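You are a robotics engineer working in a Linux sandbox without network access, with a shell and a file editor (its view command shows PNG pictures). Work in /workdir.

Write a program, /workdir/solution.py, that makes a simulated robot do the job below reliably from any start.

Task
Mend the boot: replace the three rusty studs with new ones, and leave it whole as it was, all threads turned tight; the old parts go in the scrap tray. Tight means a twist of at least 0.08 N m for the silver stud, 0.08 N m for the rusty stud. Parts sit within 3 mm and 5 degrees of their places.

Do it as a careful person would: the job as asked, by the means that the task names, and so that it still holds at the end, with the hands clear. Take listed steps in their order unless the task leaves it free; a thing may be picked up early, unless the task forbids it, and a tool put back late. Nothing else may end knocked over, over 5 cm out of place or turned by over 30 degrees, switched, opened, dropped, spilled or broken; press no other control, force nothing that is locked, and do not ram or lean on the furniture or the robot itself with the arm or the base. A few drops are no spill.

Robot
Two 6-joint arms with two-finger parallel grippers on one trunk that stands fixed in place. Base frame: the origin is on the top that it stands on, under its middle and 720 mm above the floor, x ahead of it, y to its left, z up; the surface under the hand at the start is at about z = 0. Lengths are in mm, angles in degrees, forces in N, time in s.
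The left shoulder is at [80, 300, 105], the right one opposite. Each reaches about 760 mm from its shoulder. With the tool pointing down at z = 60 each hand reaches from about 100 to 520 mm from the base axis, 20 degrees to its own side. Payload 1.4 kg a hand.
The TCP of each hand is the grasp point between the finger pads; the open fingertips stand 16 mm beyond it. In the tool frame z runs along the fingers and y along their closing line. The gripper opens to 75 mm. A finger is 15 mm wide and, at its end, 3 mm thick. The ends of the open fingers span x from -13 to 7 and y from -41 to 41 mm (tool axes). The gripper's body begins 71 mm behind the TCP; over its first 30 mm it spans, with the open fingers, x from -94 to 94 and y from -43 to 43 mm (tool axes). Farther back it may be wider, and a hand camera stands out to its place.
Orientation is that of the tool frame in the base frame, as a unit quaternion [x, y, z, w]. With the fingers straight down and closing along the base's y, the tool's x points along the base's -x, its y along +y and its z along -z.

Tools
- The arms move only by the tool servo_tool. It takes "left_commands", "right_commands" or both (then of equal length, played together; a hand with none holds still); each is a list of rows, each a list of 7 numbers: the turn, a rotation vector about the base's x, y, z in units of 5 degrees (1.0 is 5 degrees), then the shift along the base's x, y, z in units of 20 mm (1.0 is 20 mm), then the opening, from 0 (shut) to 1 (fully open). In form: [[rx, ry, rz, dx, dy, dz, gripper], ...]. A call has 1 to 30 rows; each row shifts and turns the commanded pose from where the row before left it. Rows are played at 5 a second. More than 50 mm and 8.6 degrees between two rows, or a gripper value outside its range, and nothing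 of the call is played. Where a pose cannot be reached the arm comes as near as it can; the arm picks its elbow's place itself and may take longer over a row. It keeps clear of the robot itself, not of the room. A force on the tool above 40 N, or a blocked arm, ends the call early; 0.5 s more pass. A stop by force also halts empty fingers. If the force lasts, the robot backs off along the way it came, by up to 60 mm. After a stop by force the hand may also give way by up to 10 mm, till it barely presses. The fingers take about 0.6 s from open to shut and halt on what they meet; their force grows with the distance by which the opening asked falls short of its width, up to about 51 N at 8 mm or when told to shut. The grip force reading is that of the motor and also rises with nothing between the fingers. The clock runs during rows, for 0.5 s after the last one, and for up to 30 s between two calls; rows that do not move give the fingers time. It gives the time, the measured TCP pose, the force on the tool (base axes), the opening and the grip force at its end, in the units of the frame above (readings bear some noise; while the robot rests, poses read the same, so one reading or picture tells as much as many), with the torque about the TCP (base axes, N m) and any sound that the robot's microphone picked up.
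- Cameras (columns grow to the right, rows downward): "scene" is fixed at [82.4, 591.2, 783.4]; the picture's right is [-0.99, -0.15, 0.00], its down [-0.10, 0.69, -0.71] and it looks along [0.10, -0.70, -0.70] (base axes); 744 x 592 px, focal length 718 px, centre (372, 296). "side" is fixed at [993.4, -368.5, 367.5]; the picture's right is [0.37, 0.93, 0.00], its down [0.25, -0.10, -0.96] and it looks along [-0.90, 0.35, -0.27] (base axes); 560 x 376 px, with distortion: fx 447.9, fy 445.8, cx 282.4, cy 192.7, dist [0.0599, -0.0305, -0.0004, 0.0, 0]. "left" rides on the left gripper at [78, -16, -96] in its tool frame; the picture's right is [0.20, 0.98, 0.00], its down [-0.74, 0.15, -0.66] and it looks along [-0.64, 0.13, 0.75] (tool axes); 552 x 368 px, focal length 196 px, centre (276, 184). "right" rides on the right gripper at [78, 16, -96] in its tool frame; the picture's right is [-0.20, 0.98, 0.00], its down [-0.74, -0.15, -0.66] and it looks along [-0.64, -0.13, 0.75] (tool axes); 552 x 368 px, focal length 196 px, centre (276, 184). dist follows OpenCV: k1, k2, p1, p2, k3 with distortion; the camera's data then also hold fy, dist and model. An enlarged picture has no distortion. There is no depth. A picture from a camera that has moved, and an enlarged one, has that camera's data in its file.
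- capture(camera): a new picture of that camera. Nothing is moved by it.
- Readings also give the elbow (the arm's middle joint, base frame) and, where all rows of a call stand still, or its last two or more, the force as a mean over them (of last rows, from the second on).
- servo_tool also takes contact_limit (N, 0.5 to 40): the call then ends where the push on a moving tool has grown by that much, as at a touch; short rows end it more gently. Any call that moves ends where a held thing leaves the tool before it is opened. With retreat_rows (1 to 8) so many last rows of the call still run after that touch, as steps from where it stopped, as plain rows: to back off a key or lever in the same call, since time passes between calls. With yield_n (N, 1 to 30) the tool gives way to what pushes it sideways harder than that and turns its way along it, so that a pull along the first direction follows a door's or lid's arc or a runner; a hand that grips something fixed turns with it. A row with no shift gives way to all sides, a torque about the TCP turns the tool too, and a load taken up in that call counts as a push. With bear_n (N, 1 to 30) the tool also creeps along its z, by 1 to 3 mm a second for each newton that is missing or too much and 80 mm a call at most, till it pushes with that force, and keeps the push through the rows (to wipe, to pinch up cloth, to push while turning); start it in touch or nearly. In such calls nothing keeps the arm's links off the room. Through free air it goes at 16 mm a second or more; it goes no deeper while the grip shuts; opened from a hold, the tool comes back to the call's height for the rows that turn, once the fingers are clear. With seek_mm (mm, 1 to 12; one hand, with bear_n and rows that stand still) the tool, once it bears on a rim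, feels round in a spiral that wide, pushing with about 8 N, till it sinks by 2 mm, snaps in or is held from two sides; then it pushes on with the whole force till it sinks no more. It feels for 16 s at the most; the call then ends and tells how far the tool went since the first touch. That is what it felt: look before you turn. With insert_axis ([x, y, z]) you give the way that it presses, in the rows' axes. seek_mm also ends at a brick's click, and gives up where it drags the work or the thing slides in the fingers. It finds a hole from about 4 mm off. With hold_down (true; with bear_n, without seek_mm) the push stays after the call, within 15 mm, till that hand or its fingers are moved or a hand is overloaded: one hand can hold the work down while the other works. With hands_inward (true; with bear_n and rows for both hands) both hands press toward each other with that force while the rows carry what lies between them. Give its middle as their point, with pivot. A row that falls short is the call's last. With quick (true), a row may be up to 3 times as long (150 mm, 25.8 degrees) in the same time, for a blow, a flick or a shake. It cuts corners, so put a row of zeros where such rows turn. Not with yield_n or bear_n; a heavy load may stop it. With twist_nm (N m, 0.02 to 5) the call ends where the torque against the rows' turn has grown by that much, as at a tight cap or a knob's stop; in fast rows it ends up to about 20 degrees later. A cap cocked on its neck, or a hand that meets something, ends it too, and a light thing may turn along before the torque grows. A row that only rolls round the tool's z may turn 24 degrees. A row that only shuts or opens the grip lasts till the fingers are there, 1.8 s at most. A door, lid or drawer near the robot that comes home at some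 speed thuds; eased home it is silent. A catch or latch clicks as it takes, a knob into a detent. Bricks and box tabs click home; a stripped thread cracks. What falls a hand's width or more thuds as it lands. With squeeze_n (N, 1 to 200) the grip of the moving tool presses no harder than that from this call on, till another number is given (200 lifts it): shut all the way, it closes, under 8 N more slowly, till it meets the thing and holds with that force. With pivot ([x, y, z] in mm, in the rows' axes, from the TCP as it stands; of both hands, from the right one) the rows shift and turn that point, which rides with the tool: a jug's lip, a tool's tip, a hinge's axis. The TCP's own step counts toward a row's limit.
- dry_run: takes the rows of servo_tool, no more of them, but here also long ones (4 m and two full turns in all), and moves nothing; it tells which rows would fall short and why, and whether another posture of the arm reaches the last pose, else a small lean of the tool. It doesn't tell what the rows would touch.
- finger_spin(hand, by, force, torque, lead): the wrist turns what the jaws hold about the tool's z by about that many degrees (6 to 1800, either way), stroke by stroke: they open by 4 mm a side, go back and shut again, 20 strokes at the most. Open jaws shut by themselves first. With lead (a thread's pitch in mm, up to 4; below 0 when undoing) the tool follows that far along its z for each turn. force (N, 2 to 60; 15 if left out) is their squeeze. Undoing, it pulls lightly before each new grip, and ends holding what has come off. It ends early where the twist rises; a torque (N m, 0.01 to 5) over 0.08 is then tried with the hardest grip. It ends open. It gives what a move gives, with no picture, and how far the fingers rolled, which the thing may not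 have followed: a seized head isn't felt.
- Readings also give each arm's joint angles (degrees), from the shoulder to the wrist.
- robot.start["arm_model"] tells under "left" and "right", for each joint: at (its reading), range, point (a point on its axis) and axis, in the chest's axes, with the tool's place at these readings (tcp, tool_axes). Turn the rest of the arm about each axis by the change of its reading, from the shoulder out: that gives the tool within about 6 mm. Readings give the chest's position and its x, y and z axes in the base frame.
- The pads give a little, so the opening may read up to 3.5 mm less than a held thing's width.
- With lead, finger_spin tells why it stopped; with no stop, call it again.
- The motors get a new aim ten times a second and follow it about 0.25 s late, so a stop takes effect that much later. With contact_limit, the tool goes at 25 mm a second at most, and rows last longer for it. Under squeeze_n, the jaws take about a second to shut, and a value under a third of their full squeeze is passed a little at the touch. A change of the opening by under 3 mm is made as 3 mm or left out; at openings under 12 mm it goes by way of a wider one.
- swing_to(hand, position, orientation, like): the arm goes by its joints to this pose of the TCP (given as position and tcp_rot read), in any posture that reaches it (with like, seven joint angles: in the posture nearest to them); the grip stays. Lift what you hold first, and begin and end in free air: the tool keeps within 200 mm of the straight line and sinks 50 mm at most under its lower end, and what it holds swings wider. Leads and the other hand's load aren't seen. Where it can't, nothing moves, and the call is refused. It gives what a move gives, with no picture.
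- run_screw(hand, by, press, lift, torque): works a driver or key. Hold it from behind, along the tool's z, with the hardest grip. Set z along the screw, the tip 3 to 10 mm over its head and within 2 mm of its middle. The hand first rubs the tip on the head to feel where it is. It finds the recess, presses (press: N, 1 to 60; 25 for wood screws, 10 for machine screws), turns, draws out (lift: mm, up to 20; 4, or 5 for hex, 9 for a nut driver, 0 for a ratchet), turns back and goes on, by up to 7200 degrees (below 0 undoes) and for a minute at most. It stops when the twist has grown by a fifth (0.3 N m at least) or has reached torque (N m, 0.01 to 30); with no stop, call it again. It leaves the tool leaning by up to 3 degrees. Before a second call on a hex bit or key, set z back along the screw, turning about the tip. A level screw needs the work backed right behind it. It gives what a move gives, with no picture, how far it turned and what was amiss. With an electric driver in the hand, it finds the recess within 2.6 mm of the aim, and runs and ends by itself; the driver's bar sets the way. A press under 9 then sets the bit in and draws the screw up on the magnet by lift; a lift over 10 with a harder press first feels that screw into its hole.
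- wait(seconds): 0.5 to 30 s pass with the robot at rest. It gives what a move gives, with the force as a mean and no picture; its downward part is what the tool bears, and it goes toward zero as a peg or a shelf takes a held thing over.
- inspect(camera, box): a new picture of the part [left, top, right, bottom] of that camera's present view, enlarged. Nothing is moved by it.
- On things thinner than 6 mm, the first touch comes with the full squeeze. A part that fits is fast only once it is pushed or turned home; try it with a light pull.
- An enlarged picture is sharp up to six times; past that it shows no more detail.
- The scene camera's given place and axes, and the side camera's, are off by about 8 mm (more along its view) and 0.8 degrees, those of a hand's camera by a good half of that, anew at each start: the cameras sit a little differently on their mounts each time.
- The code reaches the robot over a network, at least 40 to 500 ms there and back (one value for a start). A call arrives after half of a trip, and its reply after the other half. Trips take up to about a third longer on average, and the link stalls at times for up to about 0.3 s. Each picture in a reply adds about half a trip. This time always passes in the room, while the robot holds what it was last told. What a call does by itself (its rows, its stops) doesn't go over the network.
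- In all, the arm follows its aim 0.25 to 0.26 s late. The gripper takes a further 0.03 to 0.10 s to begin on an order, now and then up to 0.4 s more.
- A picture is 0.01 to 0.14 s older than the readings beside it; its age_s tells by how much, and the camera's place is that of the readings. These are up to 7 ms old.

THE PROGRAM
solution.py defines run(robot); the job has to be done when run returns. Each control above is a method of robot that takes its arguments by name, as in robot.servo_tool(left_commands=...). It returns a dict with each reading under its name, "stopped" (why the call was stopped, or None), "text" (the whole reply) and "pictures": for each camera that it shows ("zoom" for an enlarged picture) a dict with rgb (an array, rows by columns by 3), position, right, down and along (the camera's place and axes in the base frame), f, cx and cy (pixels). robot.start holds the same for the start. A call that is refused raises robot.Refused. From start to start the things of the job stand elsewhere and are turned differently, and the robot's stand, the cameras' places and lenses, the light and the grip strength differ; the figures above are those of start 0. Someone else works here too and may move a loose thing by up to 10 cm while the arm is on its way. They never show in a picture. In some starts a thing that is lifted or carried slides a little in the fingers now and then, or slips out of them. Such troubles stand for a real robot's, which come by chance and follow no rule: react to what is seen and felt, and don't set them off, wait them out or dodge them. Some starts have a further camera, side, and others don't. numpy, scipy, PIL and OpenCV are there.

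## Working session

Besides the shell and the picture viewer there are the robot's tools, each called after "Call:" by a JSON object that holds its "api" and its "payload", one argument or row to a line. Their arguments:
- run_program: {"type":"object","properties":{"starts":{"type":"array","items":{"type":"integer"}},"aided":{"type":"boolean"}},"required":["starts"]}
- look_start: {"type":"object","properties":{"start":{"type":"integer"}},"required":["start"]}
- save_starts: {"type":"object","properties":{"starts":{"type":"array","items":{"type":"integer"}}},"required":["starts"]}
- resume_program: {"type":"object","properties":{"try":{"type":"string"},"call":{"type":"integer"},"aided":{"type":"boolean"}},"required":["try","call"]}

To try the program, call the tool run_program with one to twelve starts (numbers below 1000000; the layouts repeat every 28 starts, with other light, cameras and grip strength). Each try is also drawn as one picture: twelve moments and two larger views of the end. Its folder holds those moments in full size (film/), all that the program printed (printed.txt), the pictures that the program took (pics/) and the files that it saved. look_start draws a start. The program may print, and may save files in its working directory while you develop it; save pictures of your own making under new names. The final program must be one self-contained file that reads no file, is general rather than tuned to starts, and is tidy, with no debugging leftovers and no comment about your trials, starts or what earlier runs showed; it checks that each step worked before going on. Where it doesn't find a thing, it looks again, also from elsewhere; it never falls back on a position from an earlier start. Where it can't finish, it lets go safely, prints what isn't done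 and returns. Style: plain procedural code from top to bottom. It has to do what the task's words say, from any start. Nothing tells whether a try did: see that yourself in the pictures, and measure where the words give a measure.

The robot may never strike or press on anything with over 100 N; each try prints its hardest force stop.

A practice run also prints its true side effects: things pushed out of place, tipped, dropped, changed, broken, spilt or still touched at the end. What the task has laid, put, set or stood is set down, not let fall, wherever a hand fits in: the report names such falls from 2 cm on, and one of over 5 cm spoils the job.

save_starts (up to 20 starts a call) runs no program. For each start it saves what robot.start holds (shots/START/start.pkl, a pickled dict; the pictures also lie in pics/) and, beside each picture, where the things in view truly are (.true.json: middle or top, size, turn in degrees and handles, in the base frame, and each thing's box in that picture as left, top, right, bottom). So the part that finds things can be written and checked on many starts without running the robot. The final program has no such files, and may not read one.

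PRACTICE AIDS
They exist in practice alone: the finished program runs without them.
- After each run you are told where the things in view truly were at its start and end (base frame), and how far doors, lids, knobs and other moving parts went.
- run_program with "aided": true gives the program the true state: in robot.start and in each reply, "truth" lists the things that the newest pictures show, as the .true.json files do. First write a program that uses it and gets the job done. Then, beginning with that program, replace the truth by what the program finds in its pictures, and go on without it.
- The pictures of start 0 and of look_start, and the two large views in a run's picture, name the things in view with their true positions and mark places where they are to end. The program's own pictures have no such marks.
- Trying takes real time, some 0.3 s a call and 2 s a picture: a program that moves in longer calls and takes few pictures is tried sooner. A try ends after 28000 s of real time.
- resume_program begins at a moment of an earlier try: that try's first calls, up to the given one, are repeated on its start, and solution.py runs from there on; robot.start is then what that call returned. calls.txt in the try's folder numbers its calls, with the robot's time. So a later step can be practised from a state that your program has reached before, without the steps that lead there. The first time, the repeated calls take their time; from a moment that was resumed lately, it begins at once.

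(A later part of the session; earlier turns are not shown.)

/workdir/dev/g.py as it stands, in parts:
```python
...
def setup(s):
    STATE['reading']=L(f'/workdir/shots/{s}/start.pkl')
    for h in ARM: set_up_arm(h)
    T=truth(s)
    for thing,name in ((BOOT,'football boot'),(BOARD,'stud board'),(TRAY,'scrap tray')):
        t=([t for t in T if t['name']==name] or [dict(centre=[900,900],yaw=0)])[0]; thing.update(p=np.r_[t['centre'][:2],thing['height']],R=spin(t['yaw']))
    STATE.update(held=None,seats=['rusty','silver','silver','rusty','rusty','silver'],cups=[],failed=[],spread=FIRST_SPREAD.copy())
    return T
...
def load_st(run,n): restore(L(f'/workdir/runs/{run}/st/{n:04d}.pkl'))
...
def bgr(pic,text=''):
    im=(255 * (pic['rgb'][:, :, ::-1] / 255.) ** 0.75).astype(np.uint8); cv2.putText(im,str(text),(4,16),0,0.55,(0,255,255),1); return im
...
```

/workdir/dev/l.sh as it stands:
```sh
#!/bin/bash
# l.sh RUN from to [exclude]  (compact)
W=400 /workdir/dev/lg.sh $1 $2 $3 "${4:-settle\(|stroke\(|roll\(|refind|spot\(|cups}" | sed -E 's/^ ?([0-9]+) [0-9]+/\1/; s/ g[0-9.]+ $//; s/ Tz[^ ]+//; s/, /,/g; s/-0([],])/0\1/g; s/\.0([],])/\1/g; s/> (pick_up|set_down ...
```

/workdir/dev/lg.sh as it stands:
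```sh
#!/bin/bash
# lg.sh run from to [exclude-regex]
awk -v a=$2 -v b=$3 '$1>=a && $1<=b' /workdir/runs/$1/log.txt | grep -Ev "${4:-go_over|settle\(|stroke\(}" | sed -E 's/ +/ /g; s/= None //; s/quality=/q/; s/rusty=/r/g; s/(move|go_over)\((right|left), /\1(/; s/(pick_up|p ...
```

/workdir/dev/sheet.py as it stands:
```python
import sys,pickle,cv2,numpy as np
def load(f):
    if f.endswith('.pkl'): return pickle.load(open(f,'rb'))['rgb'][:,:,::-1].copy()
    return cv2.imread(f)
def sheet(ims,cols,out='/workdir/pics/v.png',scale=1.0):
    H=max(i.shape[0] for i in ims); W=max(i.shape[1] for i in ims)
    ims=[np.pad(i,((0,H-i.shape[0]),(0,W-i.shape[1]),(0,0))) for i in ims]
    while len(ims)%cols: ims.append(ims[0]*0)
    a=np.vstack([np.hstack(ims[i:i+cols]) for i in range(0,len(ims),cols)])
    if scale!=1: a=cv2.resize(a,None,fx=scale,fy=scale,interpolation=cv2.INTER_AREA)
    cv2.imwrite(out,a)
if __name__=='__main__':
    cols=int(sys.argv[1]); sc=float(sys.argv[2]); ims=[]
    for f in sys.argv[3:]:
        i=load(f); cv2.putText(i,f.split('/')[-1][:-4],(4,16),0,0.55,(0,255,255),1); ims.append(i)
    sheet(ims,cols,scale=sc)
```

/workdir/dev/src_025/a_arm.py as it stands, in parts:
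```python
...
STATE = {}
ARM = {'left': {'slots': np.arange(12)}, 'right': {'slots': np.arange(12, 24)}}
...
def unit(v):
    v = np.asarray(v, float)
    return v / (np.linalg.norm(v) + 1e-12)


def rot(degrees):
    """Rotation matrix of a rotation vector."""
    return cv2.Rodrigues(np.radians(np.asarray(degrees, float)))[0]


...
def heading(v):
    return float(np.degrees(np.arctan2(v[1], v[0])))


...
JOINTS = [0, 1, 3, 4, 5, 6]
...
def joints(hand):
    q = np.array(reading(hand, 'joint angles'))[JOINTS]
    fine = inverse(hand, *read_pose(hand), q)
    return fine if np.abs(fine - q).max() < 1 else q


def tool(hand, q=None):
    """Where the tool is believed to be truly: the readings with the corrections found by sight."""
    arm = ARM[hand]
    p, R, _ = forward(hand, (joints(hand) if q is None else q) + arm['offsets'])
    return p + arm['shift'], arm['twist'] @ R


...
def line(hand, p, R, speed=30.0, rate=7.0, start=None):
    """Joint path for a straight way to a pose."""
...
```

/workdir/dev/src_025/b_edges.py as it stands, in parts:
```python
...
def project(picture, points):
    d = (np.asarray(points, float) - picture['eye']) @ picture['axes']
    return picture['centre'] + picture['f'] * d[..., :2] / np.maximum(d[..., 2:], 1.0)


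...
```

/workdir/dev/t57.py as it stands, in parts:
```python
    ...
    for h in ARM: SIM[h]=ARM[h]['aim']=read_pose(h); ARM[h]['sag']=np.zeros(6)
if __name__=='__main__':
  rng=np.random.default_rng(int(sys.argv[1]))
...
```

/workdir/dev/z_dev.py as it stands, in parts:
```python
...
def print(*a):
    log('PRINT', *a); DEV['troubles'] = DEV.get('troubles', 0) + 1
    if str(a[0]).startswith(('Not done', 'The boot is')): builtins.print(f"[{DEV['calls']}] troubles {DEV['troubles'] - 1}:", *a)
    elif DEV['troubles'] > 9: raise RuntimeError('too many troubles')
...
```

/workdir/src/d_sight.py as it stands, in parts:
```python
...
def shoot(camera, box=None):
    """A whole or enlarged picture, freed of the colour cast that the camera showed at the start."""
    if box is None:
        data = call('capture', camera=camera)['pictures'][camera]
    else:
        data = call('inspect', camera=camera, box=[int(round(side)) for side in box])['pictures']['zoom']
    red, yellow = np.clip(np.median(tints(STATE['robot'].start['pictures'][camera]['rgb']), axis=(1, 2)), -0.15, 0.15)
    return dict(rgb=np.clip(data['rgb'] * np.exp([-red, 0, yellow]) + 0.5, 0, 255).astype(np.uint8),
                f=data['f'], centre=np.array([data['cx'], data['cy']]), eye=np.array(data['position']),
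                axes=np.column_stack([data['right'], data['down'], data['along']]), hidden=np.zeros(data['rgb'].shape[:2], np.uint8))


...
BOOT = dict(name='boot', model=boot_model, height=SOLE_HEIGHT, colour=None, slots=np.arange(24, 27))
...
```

View /workdir/runs/027_start76/film.png

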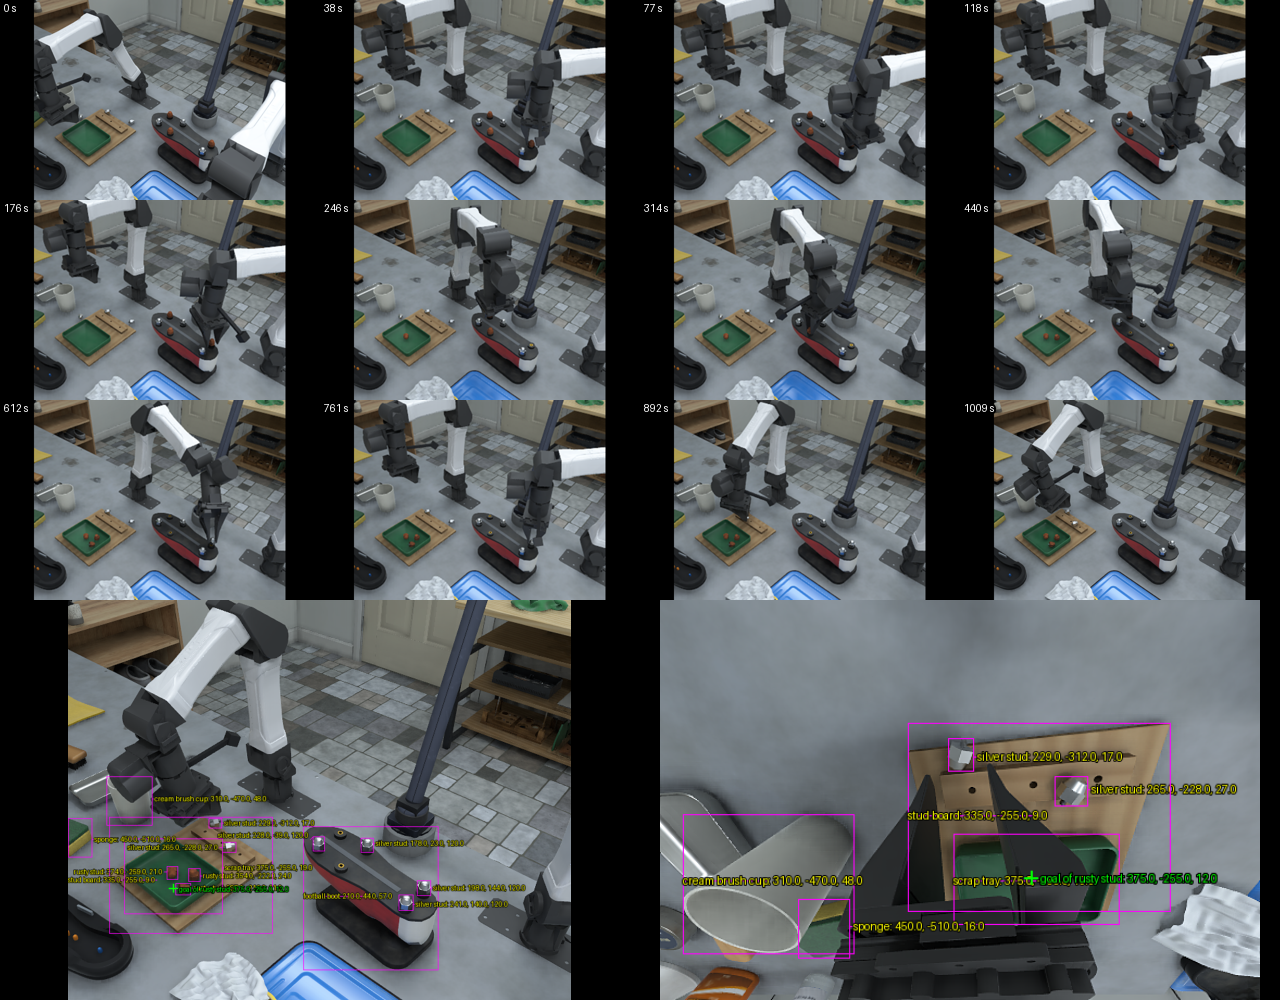

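```bash
cd /workdir/dev && cat > t67.py <<'E'
from g import *
setup(0)
m=ARM['right']['model']
for k in m: print(k, np.round(m[k],1).tolist())
def frames(hand,q):
    model = ARM[hand]['model']; out=[]
    R, t = np.eye(3), ARM[hand]['chest']
    for i, j in enumerate(JOINTS):
        a, p = R @ unit(model['axis'][j]), R @ model['point'][j] + t
        T = rot(a * (q[i] - model['at'][j]))
        R, t = T @ R, T @ (t - p) + p
        out.append((p,a,R,t))
    return out
if __name__=='__main__':
  ims=[]
  for s,cam in ((0,'scene'),(0,'side')):
    setup(s); st=STATE['reading']; d=st['pictures'][cam]
    pic=dict(rgb=d['rgb'],f=d['f'],centre=np.array([d['cx'],d['cy']]),eye=np.array(d['position']),axes=np.column_stack([d['right'],d['down'],d['along']]))
    im=cv2.resize(bgr(pic),None,fx=2,fy=2,interpolation=cv2.INTER_CUBIC)
    for h in ARM:
        for i,(p,a,R,t) in enumerate(frames(h,joints(h))):
            if cam=='scene': print(h,i,p,a)
            u=project(pic,[p-50*a,p,p+50*a])*2
            cv2.line(im,tuple(u[0].astype(int)),tuple(u[2].astype(int)),(0,255,255),1); cv2.circle(im,tuple(u[1].astype(int)),3,(0,0,255),-1); cv2.putText(im,str(i),tuple(u[2].astype(int)),0,0.5,(0,255,0),1)
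    ims.append(im)
  cv2.imwrite('../pics/v.png',np.hstack([ims[0][:752,:700],ims[1][:,:800]]))
  for run,n in (('025_start60',540),('027_start76',554),('027_start76',597)):
    load_st(run,n); print(run,n,'boot',BOOT['p'],heading(BOOT['R'][:,0]),'tool',tool('right')[0],joints('right'))
    for i,(p,a,R,t) in enumerate(frames('right',joints('right'))): print('  ',i,p,a)
E
python t67.py
```

```text
at [0.4, 26.0, 0.0, 73.8, 81.3, 89.4, 0.7]
range [[-148.0, 173.0], [-88.0, 118.0], [0.0, 0.0], [2.0, 175.0], [-88.0, 88.0], [2.0, 178.0], [-118.0, 118.0]]
point [[60.0, -300.0, -40.9], [80.0, -299.8, 0.0], [80.0, -299.8, 0.0], [195.7, -298.9, 237.3], [447.3, -297.0, 254.8], [485.4, -296.7, 180.0], [445.2, -296.6, 145.5]]
axis [[0.0, 0.0, 1.0], [-0.0, 1.0, 0.0], [0.0, 0.0, 0.0], [-0.0, 1.0, 0.0], [-0.0, 1.0, 0.0], [-1.0, -0.0, 0.0], [-0.0, 0.0, -1.0]]
slides [0.0, 0.0, 0.0, 0.0, 0.0, 0.0, 0.0]
tcp [398.7, -295.1, 15.4]
tool_axes [[-1.0, 0.0, 0.0], [0.0, 1.0, 0.0], [-0.0, 0.0, -1.0]]
left 0 [ 60.1 299.9  64.1] [ 0.  0. -1.]
left 1 [ 80.1 299.7 105. ] [0.01 1.   0.  ]
left 2 [191.95 298.72 344.17] [ 0.01  1.   -0.  ]
left 3 [443.96 296.45 355.03] [ 0.01  1.   -0.  ]
left 4 [482.9  296.05 280.75] [ 1.   -0.01 -0.01]
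left 5 [443.12 296.21 245.73] [0.01 0.01 1.  ]
right 0 [  60.1 -300.1   64.1] [0. 0. 1.]
right 1 [  80.1  -299.89  105.  ] [-0.01  1.    0.  ]
right 2 [ 195.92 -298.96  342.24] [-0.01  1.    0.  ]
right 3 [ 447.52 -297.    359.78] [-0.01  1.   -0.  ]
right 4 [ 485.58 -296.69  284.96] [-1.   -0.01  0.02]
right 5 [ 445.36 -296.61  250.48] [-0.02  0.01 -1.  ]
025_start60 540 boot [191.48  29.65 107.  ] -63.70601132426916 tool [ 266.77 -269.21   42.95] [ 49.18  -5.84 144.95  49.28 125.48 -73.92]
   0 [  60.1 -300.    64. ] [0. 0. 1.]
   1 [  73.16 -284.85  104.9 ] [-0.76  0.65  0.  ]
   2 [  55.57 -305.19  367.58] [-0.76  0.65  0.  ]
   3 [ 190.08 -149.5   221.64] [-0.76  0.65  0.  ]
   4 [ 208.51 -128.08  142.7 ] [-0.65 -0.75  0.15]
   5 [ 195.78 -174.21  119.98] [ 0.36 -0.47 -0.81]
027_start76 554 boot [209.18  40.38 107.  ] -96.40032049162402 tool [ 256.09 -276.75   37.73] [ 50.33  -7.06 148.18  47.49 127.   -71.48]
   0 [  60.  -299.9   64. ] [0. 0. 1.]
   1 [  72.76 -284.5   104.9 ] [-0.77  0.64  0.  ]
   2 [  52.01 -309.52  366.9 ] [-0.77  0.64 -0.  ]
   3 [ 179.99 -155.16  213.86] [-0.77  0.64  0.  ]
   4 [ 197.95 -133.59  134.8 ] [-0.63 -0.76  0.15]
   5 [ 186.66 -180.52  112.79] [ 0.39 -0.48 -0.79]
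027_start76 597 boot [209.18  40.38 107.  ] -96.40032049162402 tool [ 253.24 -232.69   43.71] [ 66.19 -13.23 155.39  40.55 134.14 -81.9 ]
   0 [  60.  -299.9   64. ] [0. 0. 1.]
   1 [  68.06 -281.6   104.9 ] [-0.91  0.4   0.  ]
   2 [  43.67 -336.9   361.89] [-0.91  0.4   0.  ]
   3 [ 123.45 -156.02  205.22] [-0.91  0.4   0.  ]
   4 [ 138.06 -123.07  129.46] [-0.4  -0.91  0.05]
   5 [ 144.14 -170.25  105.98] [ 0.62 -0.31 -0.72]
```

View /workdir/pics/v.png

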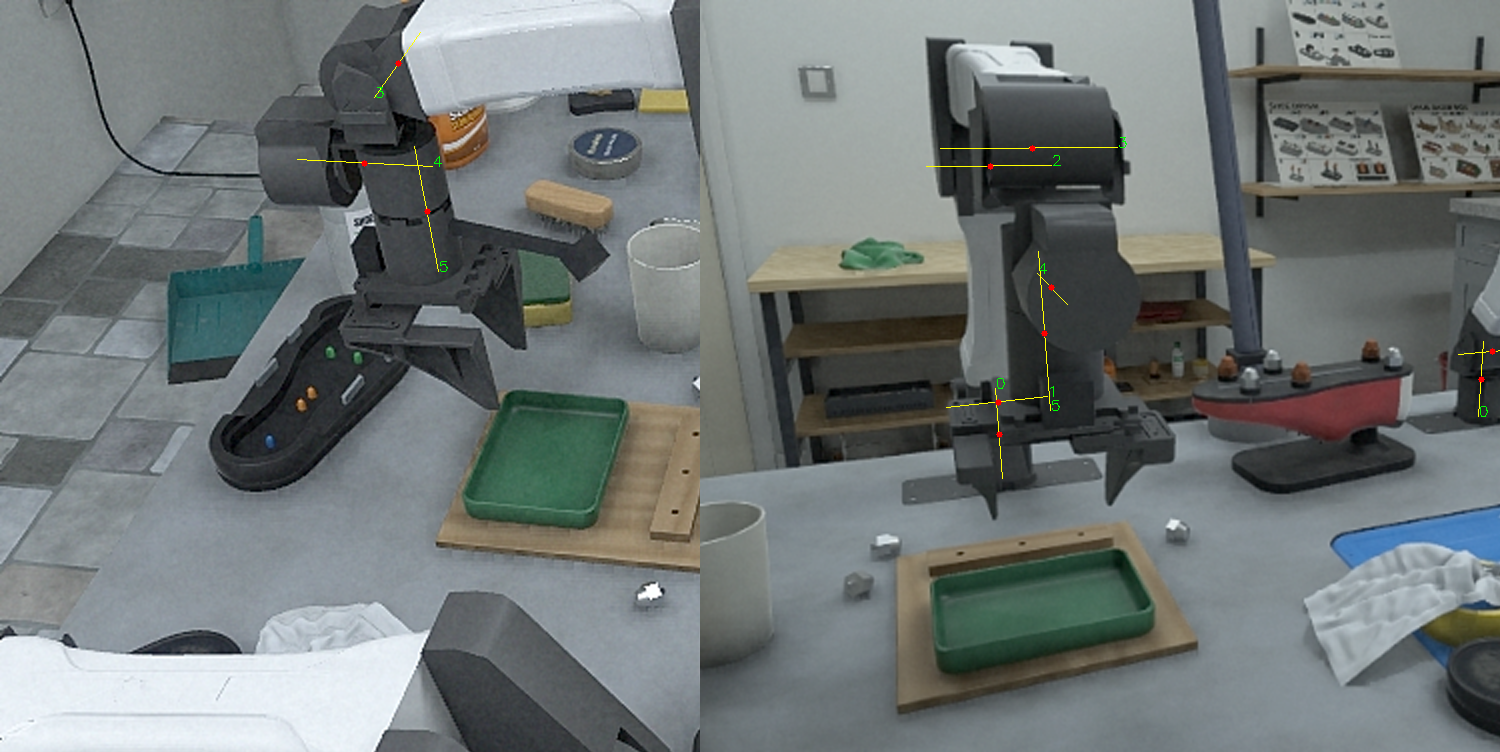

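```bash
cd /workdir && W=215 dev/l.sh 027_start89 336 358 "stroke\(|roll\(|refind|spot\(|cups|settle" ; echo; W=215 dev/l.sh 027_start89 655 760 "stroke\(|roll\(|refind|spot\(|cups|settle|TRUE none"
```

```text
336 move([457.2,-215.8,35.1],<y17 z[0.4,0.12,-0.91]>) -> r [457.3,-216.3,35.6] <y17 z[0.4,0.12,-0.91]> F[0.1,0.8,0.8] w16.2
337 move([457.2,-215.8,31.6],<y17 z[0.4,0.12,-0.91]>) -> r [457.3,-215.6,32.6] <y17 z[0.4,0.13,-0.91]> F[0.4,0.2,1.2] w16.2
338 move([457.2,-215.8,28.1],<y17 z[0.4,0.12,-0.91]>) -> r [456.9,-216.2,28.3] <y17 z[0.41,0.12,-0.91]> F[0.5,0.5,1.5] w16.2
339 move([457.2,-215.8,24.6],<y17 z[0.4,0.12,-0.91]>) -> r [456.8,-215.7,24.7] <y17 z[0.41,0.13,-0.91]> F[-1.7,0.1,-0.2] w16.2
340 move([457.2,-215.8,21.1],<y17 z[0.4,0.12,-0.91]>) -> r [457.3,-216.3,22] <y17 z[0.41,0.13,-0.9]> F[-1.4,1.1,3.8] w16.2
341 move([457.2,-215.8,17.6],<y17 z[0.4,0.12,-0.91]>) -> r [457.1,-215.6,21.9] <y17 z[0.41,0.13,-0.9]> F[-0.8,-0.7,6.5] w16.2
342 move([457.1,-215.6,20.9],<y17 z[0.4,0.12,-0.91]>) -> r [457.3,-216,22.2] <y17 z[0.41,0.13,-0.9]> F[-2.3,-1,1] w16.2
344 move([457.3,-215.8,48.2],<y17 z[0.41,0.13,-0.9]>) -> r [457.1,-216.6,44.3] <y17 z[0.41,0.13,-0.9]> F[-0.5,0.3,-1.1] w27.2
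344 < set_down = ([461.4,-214.7,12.7],<y-253 z[-0.4,-0.13,0.91]>) 
344 > gather_scrap(3)
344 > view_tray()
345 go_over([411.5,-191.5,181],<y17 z[0,0,-1]>) -> r [411.8,-193.9,183.1] <y17 z[0.16,0.06,-0.99]> F[-1.3,-0.1,-1.5] w27.2
346 < view_tray = ([444.1,-210.3,21],[411.1,-201.3,21],[412.1,-161.3,21]) 
346 > put_in(0)
346 > find_loose()
347 go_over([200,-300,181],<y0 z[0,0,-1]>) -> r [196.6,-299.4,183] <y-0 z[0.09,-0.01,-1]> F[0.6,-0.2,1.5] w27.2
349 lying_stud = {p=[194.2,-341.8,8.9] R=<y-32 z[0.85,-0.53,0]> q0.61 high=0.40 rFalse} TRUE silver [204,-345,9] yaw59.0 tilt90 z[0,17] 
350 go_over([175.1,-335.9,181],<y-17 z[0,0,-1]>) -> r [175,-338.4,181.9] <y-17 z[0.16,-0.05,-0.99]> F[1.8,-0.5,0.6] w27.2
352 lying_stud = {p=[195.1,-340.8,9.9] R=<y-32 z[0.85,-0.53,0]> q0.58 high=1.42 rFalse} TRUE silver [204,-345,9] yaw59.0 tilt90 z[0,17] 
352 < find_loose = {p=[195.1,-340.8,9.9] R=<y-32 z[0.85,-0.53,0]> q0.58 high=1.42 rFalse drift=[0,0,1.4]} 
352 > pick_up
352 plan_grip = ([198.1,-343.7,22],<y43 z[-0.14,0.15,-0.98]>,39) 
354 go_over([198.1,-343.7,62],<y43 z[-0.14,0.15,-0.98]>) -> r [199.7,-348,63.2] <y42 z[-0.14,0.15,-0.98]> F[0.8,0.9,1.9] w39.2
355 lying_stud = {p=[204,-330,10.3] R=<y-33 z[0.84,-0.55,-0.01]> q0.01 high=1.78 rFalse} TRUE none 
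355 PRINT put_in: a stud is not where it was seen
355 > put_in(0)
355 > find_loose()
356 go_over([200,-300,181],<y0 z[0,0,-1]>) -> r [199.5,-298.3,179.3] <y0 z[0.1,0,-0.99]> F[-0.7,-2.2,-1.2] w39.2
358 lying_stud = {p=[225,-137.3,11.1] R=<y-89 z[0.02,-1,-0.05]> q0.59 high=2.40 rFalse} TRUE silver [229,-139,9] yaw2.0 tilt90 z[0,17] 

661 shut(right,20) = 16.40 -> r [182.8,38.4,132.1] <y-219 z[-0.08,0.06,-0.99]> F[-0.2,-2.2,0.1] w16.4
668 shut(right,20) = 16.20 -> r [183.1,38.9,133.3] <y-220 z[-0.08,0.07,-0.99]> F[-0.1,0.2,-0.8] w16.2
675 STOP stopped in row 2 (right hand): the held thing left the tool; the commanded pose is now the measured one
675 PRINT put_in: stopped in row 2 (right hand): the held thing left the tool; the commanded pose is now the measured one
676 > put_in(3)
676 > screw_in(3)
676 > begin_strokes(3)
677 go_over([174.7,20.8,181],<y70 z[0,0,-1]>) -> r [172.9,24.7,179] <y71 z[0.02,0.08,-1]> F[-0.9,-2.2,-2] w31.4
680 move([181.5,38.4,160.9],<y70 z[0.04,0.1,-0.99]>) -> r [182,39.1,157.6] <y70 z[0.03,0.08,-1]> F[0.2,2.9,2.6] w31.4
682 seated_stud(right,3,2.75) = {out=1.63 flats=81.90} TRUE silver [184,40,122] yaw-38.0 tilt0 z[109,134] 
683 move([181.4,38.3,133.9],<y70 z[0.04,0.1,-0.99]>) -> r [181.3,40,130.2] <y70 z[0.03,0.09,-1]> F[0.3,2,1.3] w31.4
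683 < begin_strokes = {hand=right k=3 lean=6 least=-39.75 greatest=180.25 merit=164.20 yaw=70.25 out=1.63 flats=81.90} 
689 shut(right,20) = 16.20 -> r [181.8,39.5,132.2] <y-218 z[-0.08,0.06,-0.99]> F[0.7,-0.1,0.1] w16.2
696 shut(right,20) = 16.10 -> r [182.1,38.9,135.3] <y-219 z[-0.08,0.07,-0.99]> F[1.2,-2.3,-0.5] w16.1
701 shut(right,20) = 16.10 -> r [182.1,38.3,133.1] <y-220 z[-0.07,0.06,-1]> F[2.3,1.8,0.8] w16.1
702 STOP stopped in row 12 (right hand): the torque grew by the amount asked; the commanded pose is now the measured one
702 > holds_twist(plan)
708 shut(right,19) = 16.20 -> r [183.8,38.5,134.4] <y-233 z[-0.06,0.09,-0.99]> F[3.3,2.8,1.3] w16.2
713 < holds_twist = True 
715 move([181.8,38.4,156.9],<y-246 z[-0.04,0.1,-0.99]>) -> r [181.5,37.2,157.8] <y-246 z[-0.04,0.1,-0.99]> F[-1.8,-4.8,-3.2] w30.8
717 seated_stud(right,3,0.00) = {out=0.06 flats=61.21} TRUE silver [184,40,120] yaw-118.0 tilt0 z[108,133] 
717 > put_in(4)
717 > find_loose()
718 go_over([200,-300,181],<y0 z[0,0,-1]>) -> r [200.3,-300,181.7] <y0 z[0.1,0,-1]> F[0.6,0.4,-0.5] w30.8
720 lying_stud = {p=[148.8,-271.5,9.8] R=<y23 z[0.92,0.4,0.01]> q0.51 high=1.23 rFalse} TRUE silver [154,-273,9] yaw114.0 tilt90 z[0,17] 
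721 go_over([129.8,-277.6,181],<y18 z[0,0,-1]>) -> r [130.9,-277.1,182.1] <y17 z[0.43,0.14,-0.89]> F[-0.3,1.3,1.8] w30.8
723 < find_loose = {p=[134.6,-247.3,9.1] R=<y-163 z[-0.86,-0.2,-0.46]> q0.36 high=-1.55 rFalse drift=[0,0,-1.6]} 
723 > pick_up
723 plan_grip = ([135,-245.4,21.4],<y-32 z[-0.11,-0.18,-0.98]>,35) 
725 go_over([135,-245.4,61.4],<y-32 z[-0.11,-0.18,-0.98]>) -> r [135.1,-244.6,59.4] <y-31 z[-0.11,-0.17,-0.98]> F[-0.8,-1.3,0.4] w34.9
726 lying_stud = {p=[144.9,-266.9,7.8] R=<y-61 z[0.41,-0.76,0.51]> q0.29 high=-1.85 rFalse} TRUE silver [154,-273,9] yaw114.0 tilt90 z[0,17] cpu2
726 PRINT put_in: a stud is not where it was seen
726 > put_in(4)
726 > find_loose()
727 go_over([200,-300,181],<y0 z[0,0,-1]>) -> r [202.6,-298.7,179.6] <y-0 z[0.11,0,-0.99]> F[-0.4,1.3,0.2] w34.9
729 lying_stud = {p=[148.9,-271.3,9.6] R=<y24 z[0.92,0.4,0.01]> q0.46 high=1.06 rFalse} TRUE silver [154,-273,9] yaw114.0 tilt90 z[0,17] 
730 go_over([129.9,-277.4,181],<y18 z[0,0,-1]>) -> r [130.1,-277.9,181.9] <y18 z[0.42,0.14,-0.9]> F[0.2,0.5,0.4] w34.9
733 go_over([200,-300,181],<y0 z[0,0,-1]>) -> r [201.5,-297.4,181.9] <y1 z[0.1,0.01,-0.99]> F[-1.9,0.2,-1.3] w34.9
741 go_over([180.2,-420.2,181],<y-45 z[0,0,-1]>) -> r [180,-419.6,179] <y-45 z[0.01,-0.02,-1]> F[-0.1,1.1,-1.5] w34.9
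751 go_over([180.2,-179.8,181],<y45 z[0,0,-1]>) -> r [184.6,-179.1,182.6] <y44 z[0.03,0.03,-1]> F[0.9,0.7,0.9] w34.9
755 lying_stud = {p=[144.8,140.6,119] R=<y84 z[0.03,0.41,-0.91]> q0.25 high=-1.79 rFalse} TRUE silver [144,157,120] yaw-75.0 tilt0 z[108,133] cpu2
756 go_over([322.8,-177.4,181],<y25 z[0,0,-1]>) -> r [322.8,-176.4,182.3] <y25 z[0.06,0.02,-1]> F[-1.6,-0.4,-1.5] w34.9
```

```bash
cd /workdir && cat dev/v.py; cd dev && python v.py 027_start89 3 0.85 719 720 722 723 726 732
```

```text
# usage: v.py run cols scale n n n ...   (draws boot/board edges as believed on whole pictures)
from g import *
run,cols,sc=sys.argv[1],int(sys.argv[2]),float(sys.argv[3]); ims=[]
for n in sys.argv[4:]:
    pic=pk(run,int(n.rstrip('bBh'))); im=bgr(pic,n)
    if n[-1]=='b': draw(pic,visible(pic,boot_model,BOOT['p'],BOOT['R']),im)
    if n[-1]=='B':
        spot(BOARD,pic); spot(TRAY,pic); draw(pic,visible(pic,board_model,BOARD['p'],BOARD['R']),im); draw(pic,visible(pic,tray_model,TRAY['p'],TRAY['R']),im,(0,0,255))
    if n[-1]=='h':
        measure_held.__globals__['look']=lambda *a: pic
        measure_held(); draw(pic,visible(pic,stud_model,*held_pose()),im)
    ims.append(im)
sheet(ims,cols,scale=sc)
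```

View /workdir/pics/v.png

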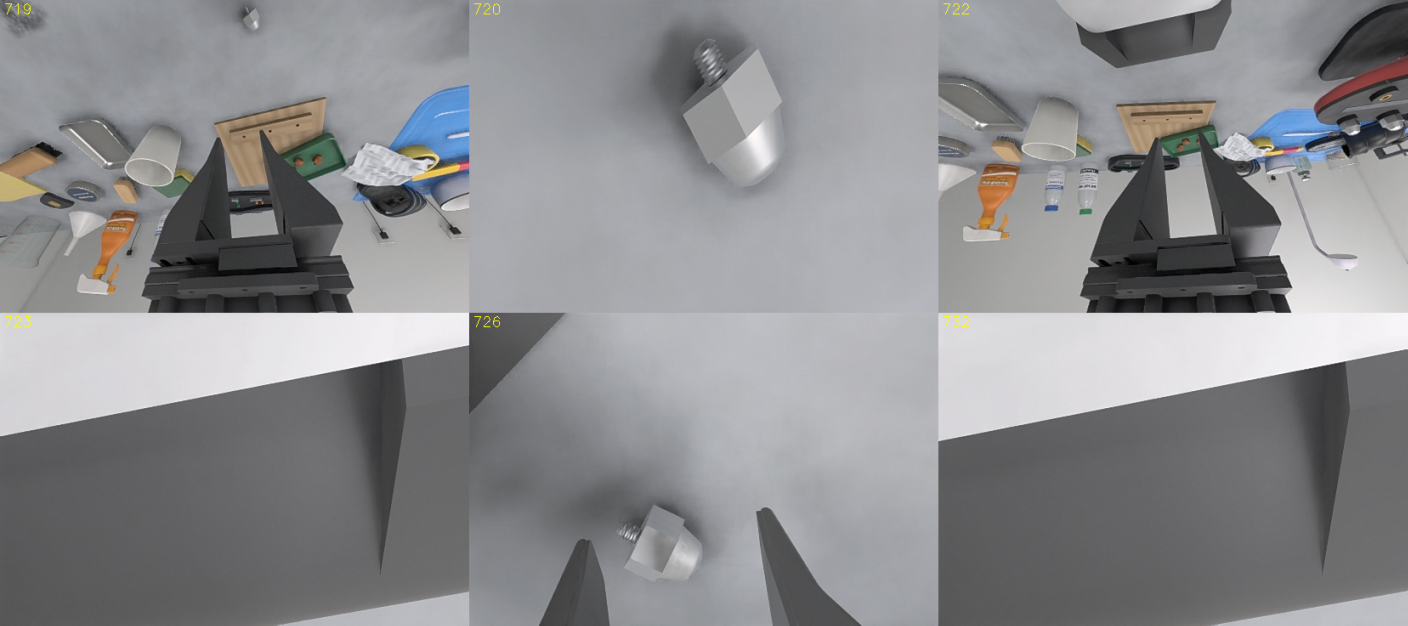

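```bash
cd /workdir && for a in "70 778 783" "72 350 358" "73 629 636" "89 668 676" "85 214 243"; do set -- $a; echo "== $1"; W=190 dev/l.sh 027_start$1 $2 $3 "stroke\(|refind|spot\(|cups|TRUE none"; done
```

```text
== 70
778 lying_stud = {p=[260.7,-301.1,17.8] R=<y-227 z[-0.68,0.74,0.01]> q0.49 high=9.22 rFalse} TRUE silver [263,-296,9] yaw-137.0 tilt90 z[0,17] 
778 plan_grip = ([254.9,-294.8,27],<y-227 z[0.42,-0.45,-0.79]>,31.00) 
780 move([254.9,-294.8,41],<y-227 z[0.42,-0.45,-0.79]>) -> r [255.2,-294.4,40.3] <y-227 z[0.42,-0.45,-0.79]> F[-1.4,-0.3,1.2] w30.8
780 settle(right,[260.4,-300.7,30.8],<y-227 z[0.42,-0.45,-0.79]>,[0,0,13],1.30,3) -> r [255.2,-294.4,40.3] <y-227 z[0.42,-0.45,-0.79]> F[-1.4,-0.3,1.2] w30.8
781 move([254.9,-294.8,27],<y-227 z[0.42,-0.45,-0.79]>) -> r [253.9,-295.4,26.2] <y-227 z[0.41,-0.45,-0.79]> F[-0.9,-1.5,0.9] w30.8
782 STOP stopped in row 1 (right hand): the held thing left the tool; the commanded pose is now the measured one
782 PRINT put_in: stopped in row 1 (right hand): the held thing left the tool; the commanded pose is now the measured one
783 > put_in(4)
783 > find_loose()
== 72
350 lying_stud = {p=[290,-192.9,15.4] R=<y-212 z[-0.85,0.52,-0.02]> q0.39 high=6.86 rFalse} TRUE silver [285,-200,9] yaw-120.0 tilt90 z[0,17] cpu2
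350 plan_grip = ([288.5,-192.3,26.4],<y-91 z[0,0,-1]>,38) 
352 move([288.5,-192.3,40.4],<y-91 z[0,0,-1]>) -> r [288.4,-191.6,40.9] <y-91 z[0,0,-1]> F[0,0.3,1.7] w38.1
352 settle(right,[288.5,-192.3,27.4],<y-91 z[0,0,-1]>,[0,0,13],1.30,3) -> r [288.4,-191.6,40.9] <y-91 z[0,0,-1]> F[0,0.3,1.7] w38.1
353 move([288.5,-192.3,26.4],<y-91 z[0,0,-1]>) -> r [289.9,-192.2,25.7] <y-91 z[0,0,-1]> F[-0.1,0.3,0.9] w38.1
354 STOP stopped in row 1 (right hand): the held thing left the tool; the commanded pose is now the measured one
354 PRINT put_in: stopped in row 1 (right hand): the held thing left the tool; the commanded pose is now the measured one
355 > put_in(0)
355 > find_loose()
356 go_over([200,-300,181],<y0 z[0,0,-1]>) -> r [199.8,-300.4,181] <y0 z[0.2,-0.01,-0.98]> F[0.2,0.8,0.9] w31.0
358 lying_stud = {p=[302.6,-209.4,5.4] R=<y-236 z[-0.56,0.83,0]> q0.47 high=-3.11 rFalse} TRUE silver [293,-210,9] yaw-145.0 tilt90 z[0,17] cpu2
== 73
630 roll(plan,133.67,20) = False -> r [96.9,61.9,129.4] <y-226 z[-0.07,0.07,-1]> F[0.3,0.6,1.1] w31.2
633 settle(right,[95.9,64.3,121.6],<y-226 z[-0.07,0.08,-0.99]>,[0,0,13],1.30,2) -> r [96.7,61.8,129.4] <y-226 z[-0.07,0.07,-1]> F[1,1.5,0.2] w31.2
634 STOP stopped in row 2 (right hand): the held thing left the tool; the commanded pose is now the measured one
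634 PRINT put_in: stopped in row 2 (right hand): the held thing left the tool; the commanded pose is now the measured one
635 > put_in(0)
635 > screw_in(0)
635 > begin_strokes(0)
636 go_over([94,44.4,181],<y84 z[0,0,-1]>) -> r [91.2,45.5,184.3] <y85 z[0,0.14,-0.99]> F[0.6,3.4,1.5] w31.2
== 89
668 shut(right,20) = 16.20 -> r [183.1,38.9,133.3] <y-220 z[-0.08,0.07,-0.99]> F[-0.1,0.2,-0.8] w16.2
669 roll(plan,-39.68,12,-1.50) = False -> r [179.1,41.8,133.4] <y-39 z[0.07,-0.07,-0.99]> F[1.7,4.9,3.9] w16.2
671 roll(plan,140.59,20) = False -> r [180,34.5,129.3] <y-219 z[-0.09,0.05,-0.99]> F[0,-1.2,-1] w31.4
674 settle(right,[181.4,39.7,121],<y-219 z[-0.08,0.07,-0.99]>,[0,0,13],1.30,2) -> r [181.7,35.7,129.5] <y-220 z[-0.09,0.05,-0.99]> F[0.3,-0.2,-0.7] w31.4
675 STOP stopped in row 2 (right hand): the held thing left the tool; the commanded pose is now the measured one
675 PRINT put_in: stopped in row 2 (right hand): the held thing left the tool; the commanded pose is now the measured one
676 > put_in(3)
676 > screw_in(3)
676 > begin_strokes(3)
== 85
214 go_over([248.4,431.9,181],<y35 z[0,0,-1]>) -> l [245.5,429.6,180.1] <y35 z[-0.01,0,-1]> F[0.4,0.3,1] w31.3
215 go_over([163.3,-71.7,181],<y66 z[0,0,-1]>) -> r [162.5,-74.9,181.8] <y66 z[0.06,0.11,-0.99]> F[-0.9,-0.7,-1.4] w27.0
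217 seated_stud(right,3,5.50) TRUE rusty [171,-51,126] yaw95.0 tilt0 z[114,139] 
219 go_over([178.8,-53.9,163.2],<y59 z[0.09,0.15,-0.98]>) -> r [177.6,-53,165.4] <y59 z[0.09,0.16,-0.98]> F[0.5,2.8,2.3] w31.0
221 move([179.2,-53.5,149.2],<y59 z[0.09,0.15,-0.98]>) -> r [177.7,-53.9,147.4] <y59 z[0.08,0.14,-0.99]> F[1.5,2.1,1.3] w31.0
223 move([179,-53.6,137.2],<y59 z[0.09,0.15,-0.98]>) -> r [178.8,-53.2,136.4] <y59 z[0.09,0.14,-0.98]> F[0.9,1.9,0.6] w31.0
223 settle(right,[180.2,-51.7,124.4],<y59 z[0.09,0.15,-0.98]>,[0,0,13],1.30,2) -> r [178.8,-53.2,136.4] <y59 z[0.09,0.14,-0.98]> F[0.9,1.9,0.6] w31.0
224 shut(right,30) = 16.10 -> r [178.9,-52.9,136.6] <y59 z[0.09,0.15,-0.98]> F[0.9,2.9,1.2] w16.1
225 move([178.9,-52.9,142.6],<y59 z[0.09,0.15,-0.98]>) -> r [178.3,-52.9,136.9] <y59 z[0.09,0.15,-0.99]> F[-1.9,-2.8,-7.1] w16.1
226 move([178.9,-52.9,136.6],<y59 z[0.09,0.15,-0.98]>) -> r [178.5,-52.7,136.6] <y59 z[0.09,0.15,-0.98]> F[1.5,2.3,2.8] w16.1
226 comes_out(3) = False -> r [178.5,-52.7,136.6] <y59 z[0.09,0.15,-0.98]> F[1.5,2.3,2.8] w16.1
226 PRINT take_out: the old stud did not come out
227 > take_out(3)
227 > unscrew(3)
227 > begin_strokes(3)
228 go_over([257,-334.7,181],<y-10 z[0,0,-1]>) -> r [257.3,-336.1,182] <y-11 z[0.17,-0.04,-0.99]> F[0.1,1.2,1] w31.3
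229 go_over([173.7,-32.7,181],<y-71 z[0,0,-1]>) -> l [176,-38.5,180.7] <y-71 z[0.03,-0.09,-1]> F[-0.3,0.7,-0.2] w31.3
232 move([180.3,-50.4,160.9],<y-71 z[0.03,-0.1,-0.99]>) -> l [182.5,-49.9,157.8] <y-71 z[0.03,-0.09,-1]> F[0.6,-3,2.2] w31.3
234 seated_stud(left,3,2.75) = {out=6.35 flats=59.31} TRUE rusty [175,-54,126] yaw117.0 tilt0 z[114,138] 
235 move([179.9,-50.3,134.9],<y-71 z[0.03,-0.1,-0.99]>) -> l [179.7,-50.3,132.3] <y-71 z[0.03,-0.09,-1]> F[2.3,-5.3,1.5] w31.3
235 < begin_strokes = {hand=left k=3 lean=6 least=-181.06 greatest=38.94 merit=164.20 yaw=-71.06 out=6.35 flats=59.31} 
237 roll(plan,-180.69,20) = False -> l [183.2,-52.7,135] <y-180 z[-0.1,0,-0.99]> F[0.7,-2.3,-0.1] w31.3
239 settle(left,[180.2,-51.3,122],<y-181 z[-0.1,0,-0.99]>,[0,0,13],1.30,2) -> l [181.3,-52.2,134.8] <y-181 z[-0.1,0,-0.99]> F[0.1,0.1,-0.8] w31.3
240 shut(left,35) = 16.10 -> l [181.4,-52.3,134.9] <y-181 z[-0.1,0,-1]> F[1.5,-1,0.1] w16.1
241 STOP stopped in row 13 (left hand): the held thing left the tool; the commanded pose is now the measured one
241 PRINT take_out: stopped in row 13 (left hand): the held thing left the tool; the commanded pose is now the measured one
242 > take_out(3)
242 > unscrew(3)
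242 > begin_strokes(3)
243 go_over([173.8,-32.4,181],<y-71 z[0,0,-1]>) -> l [175.5,-32.7,181.2] <y-71 z[0.03,-0.09,-1]> F[1.3,-2.3,0.9] w31.0
```

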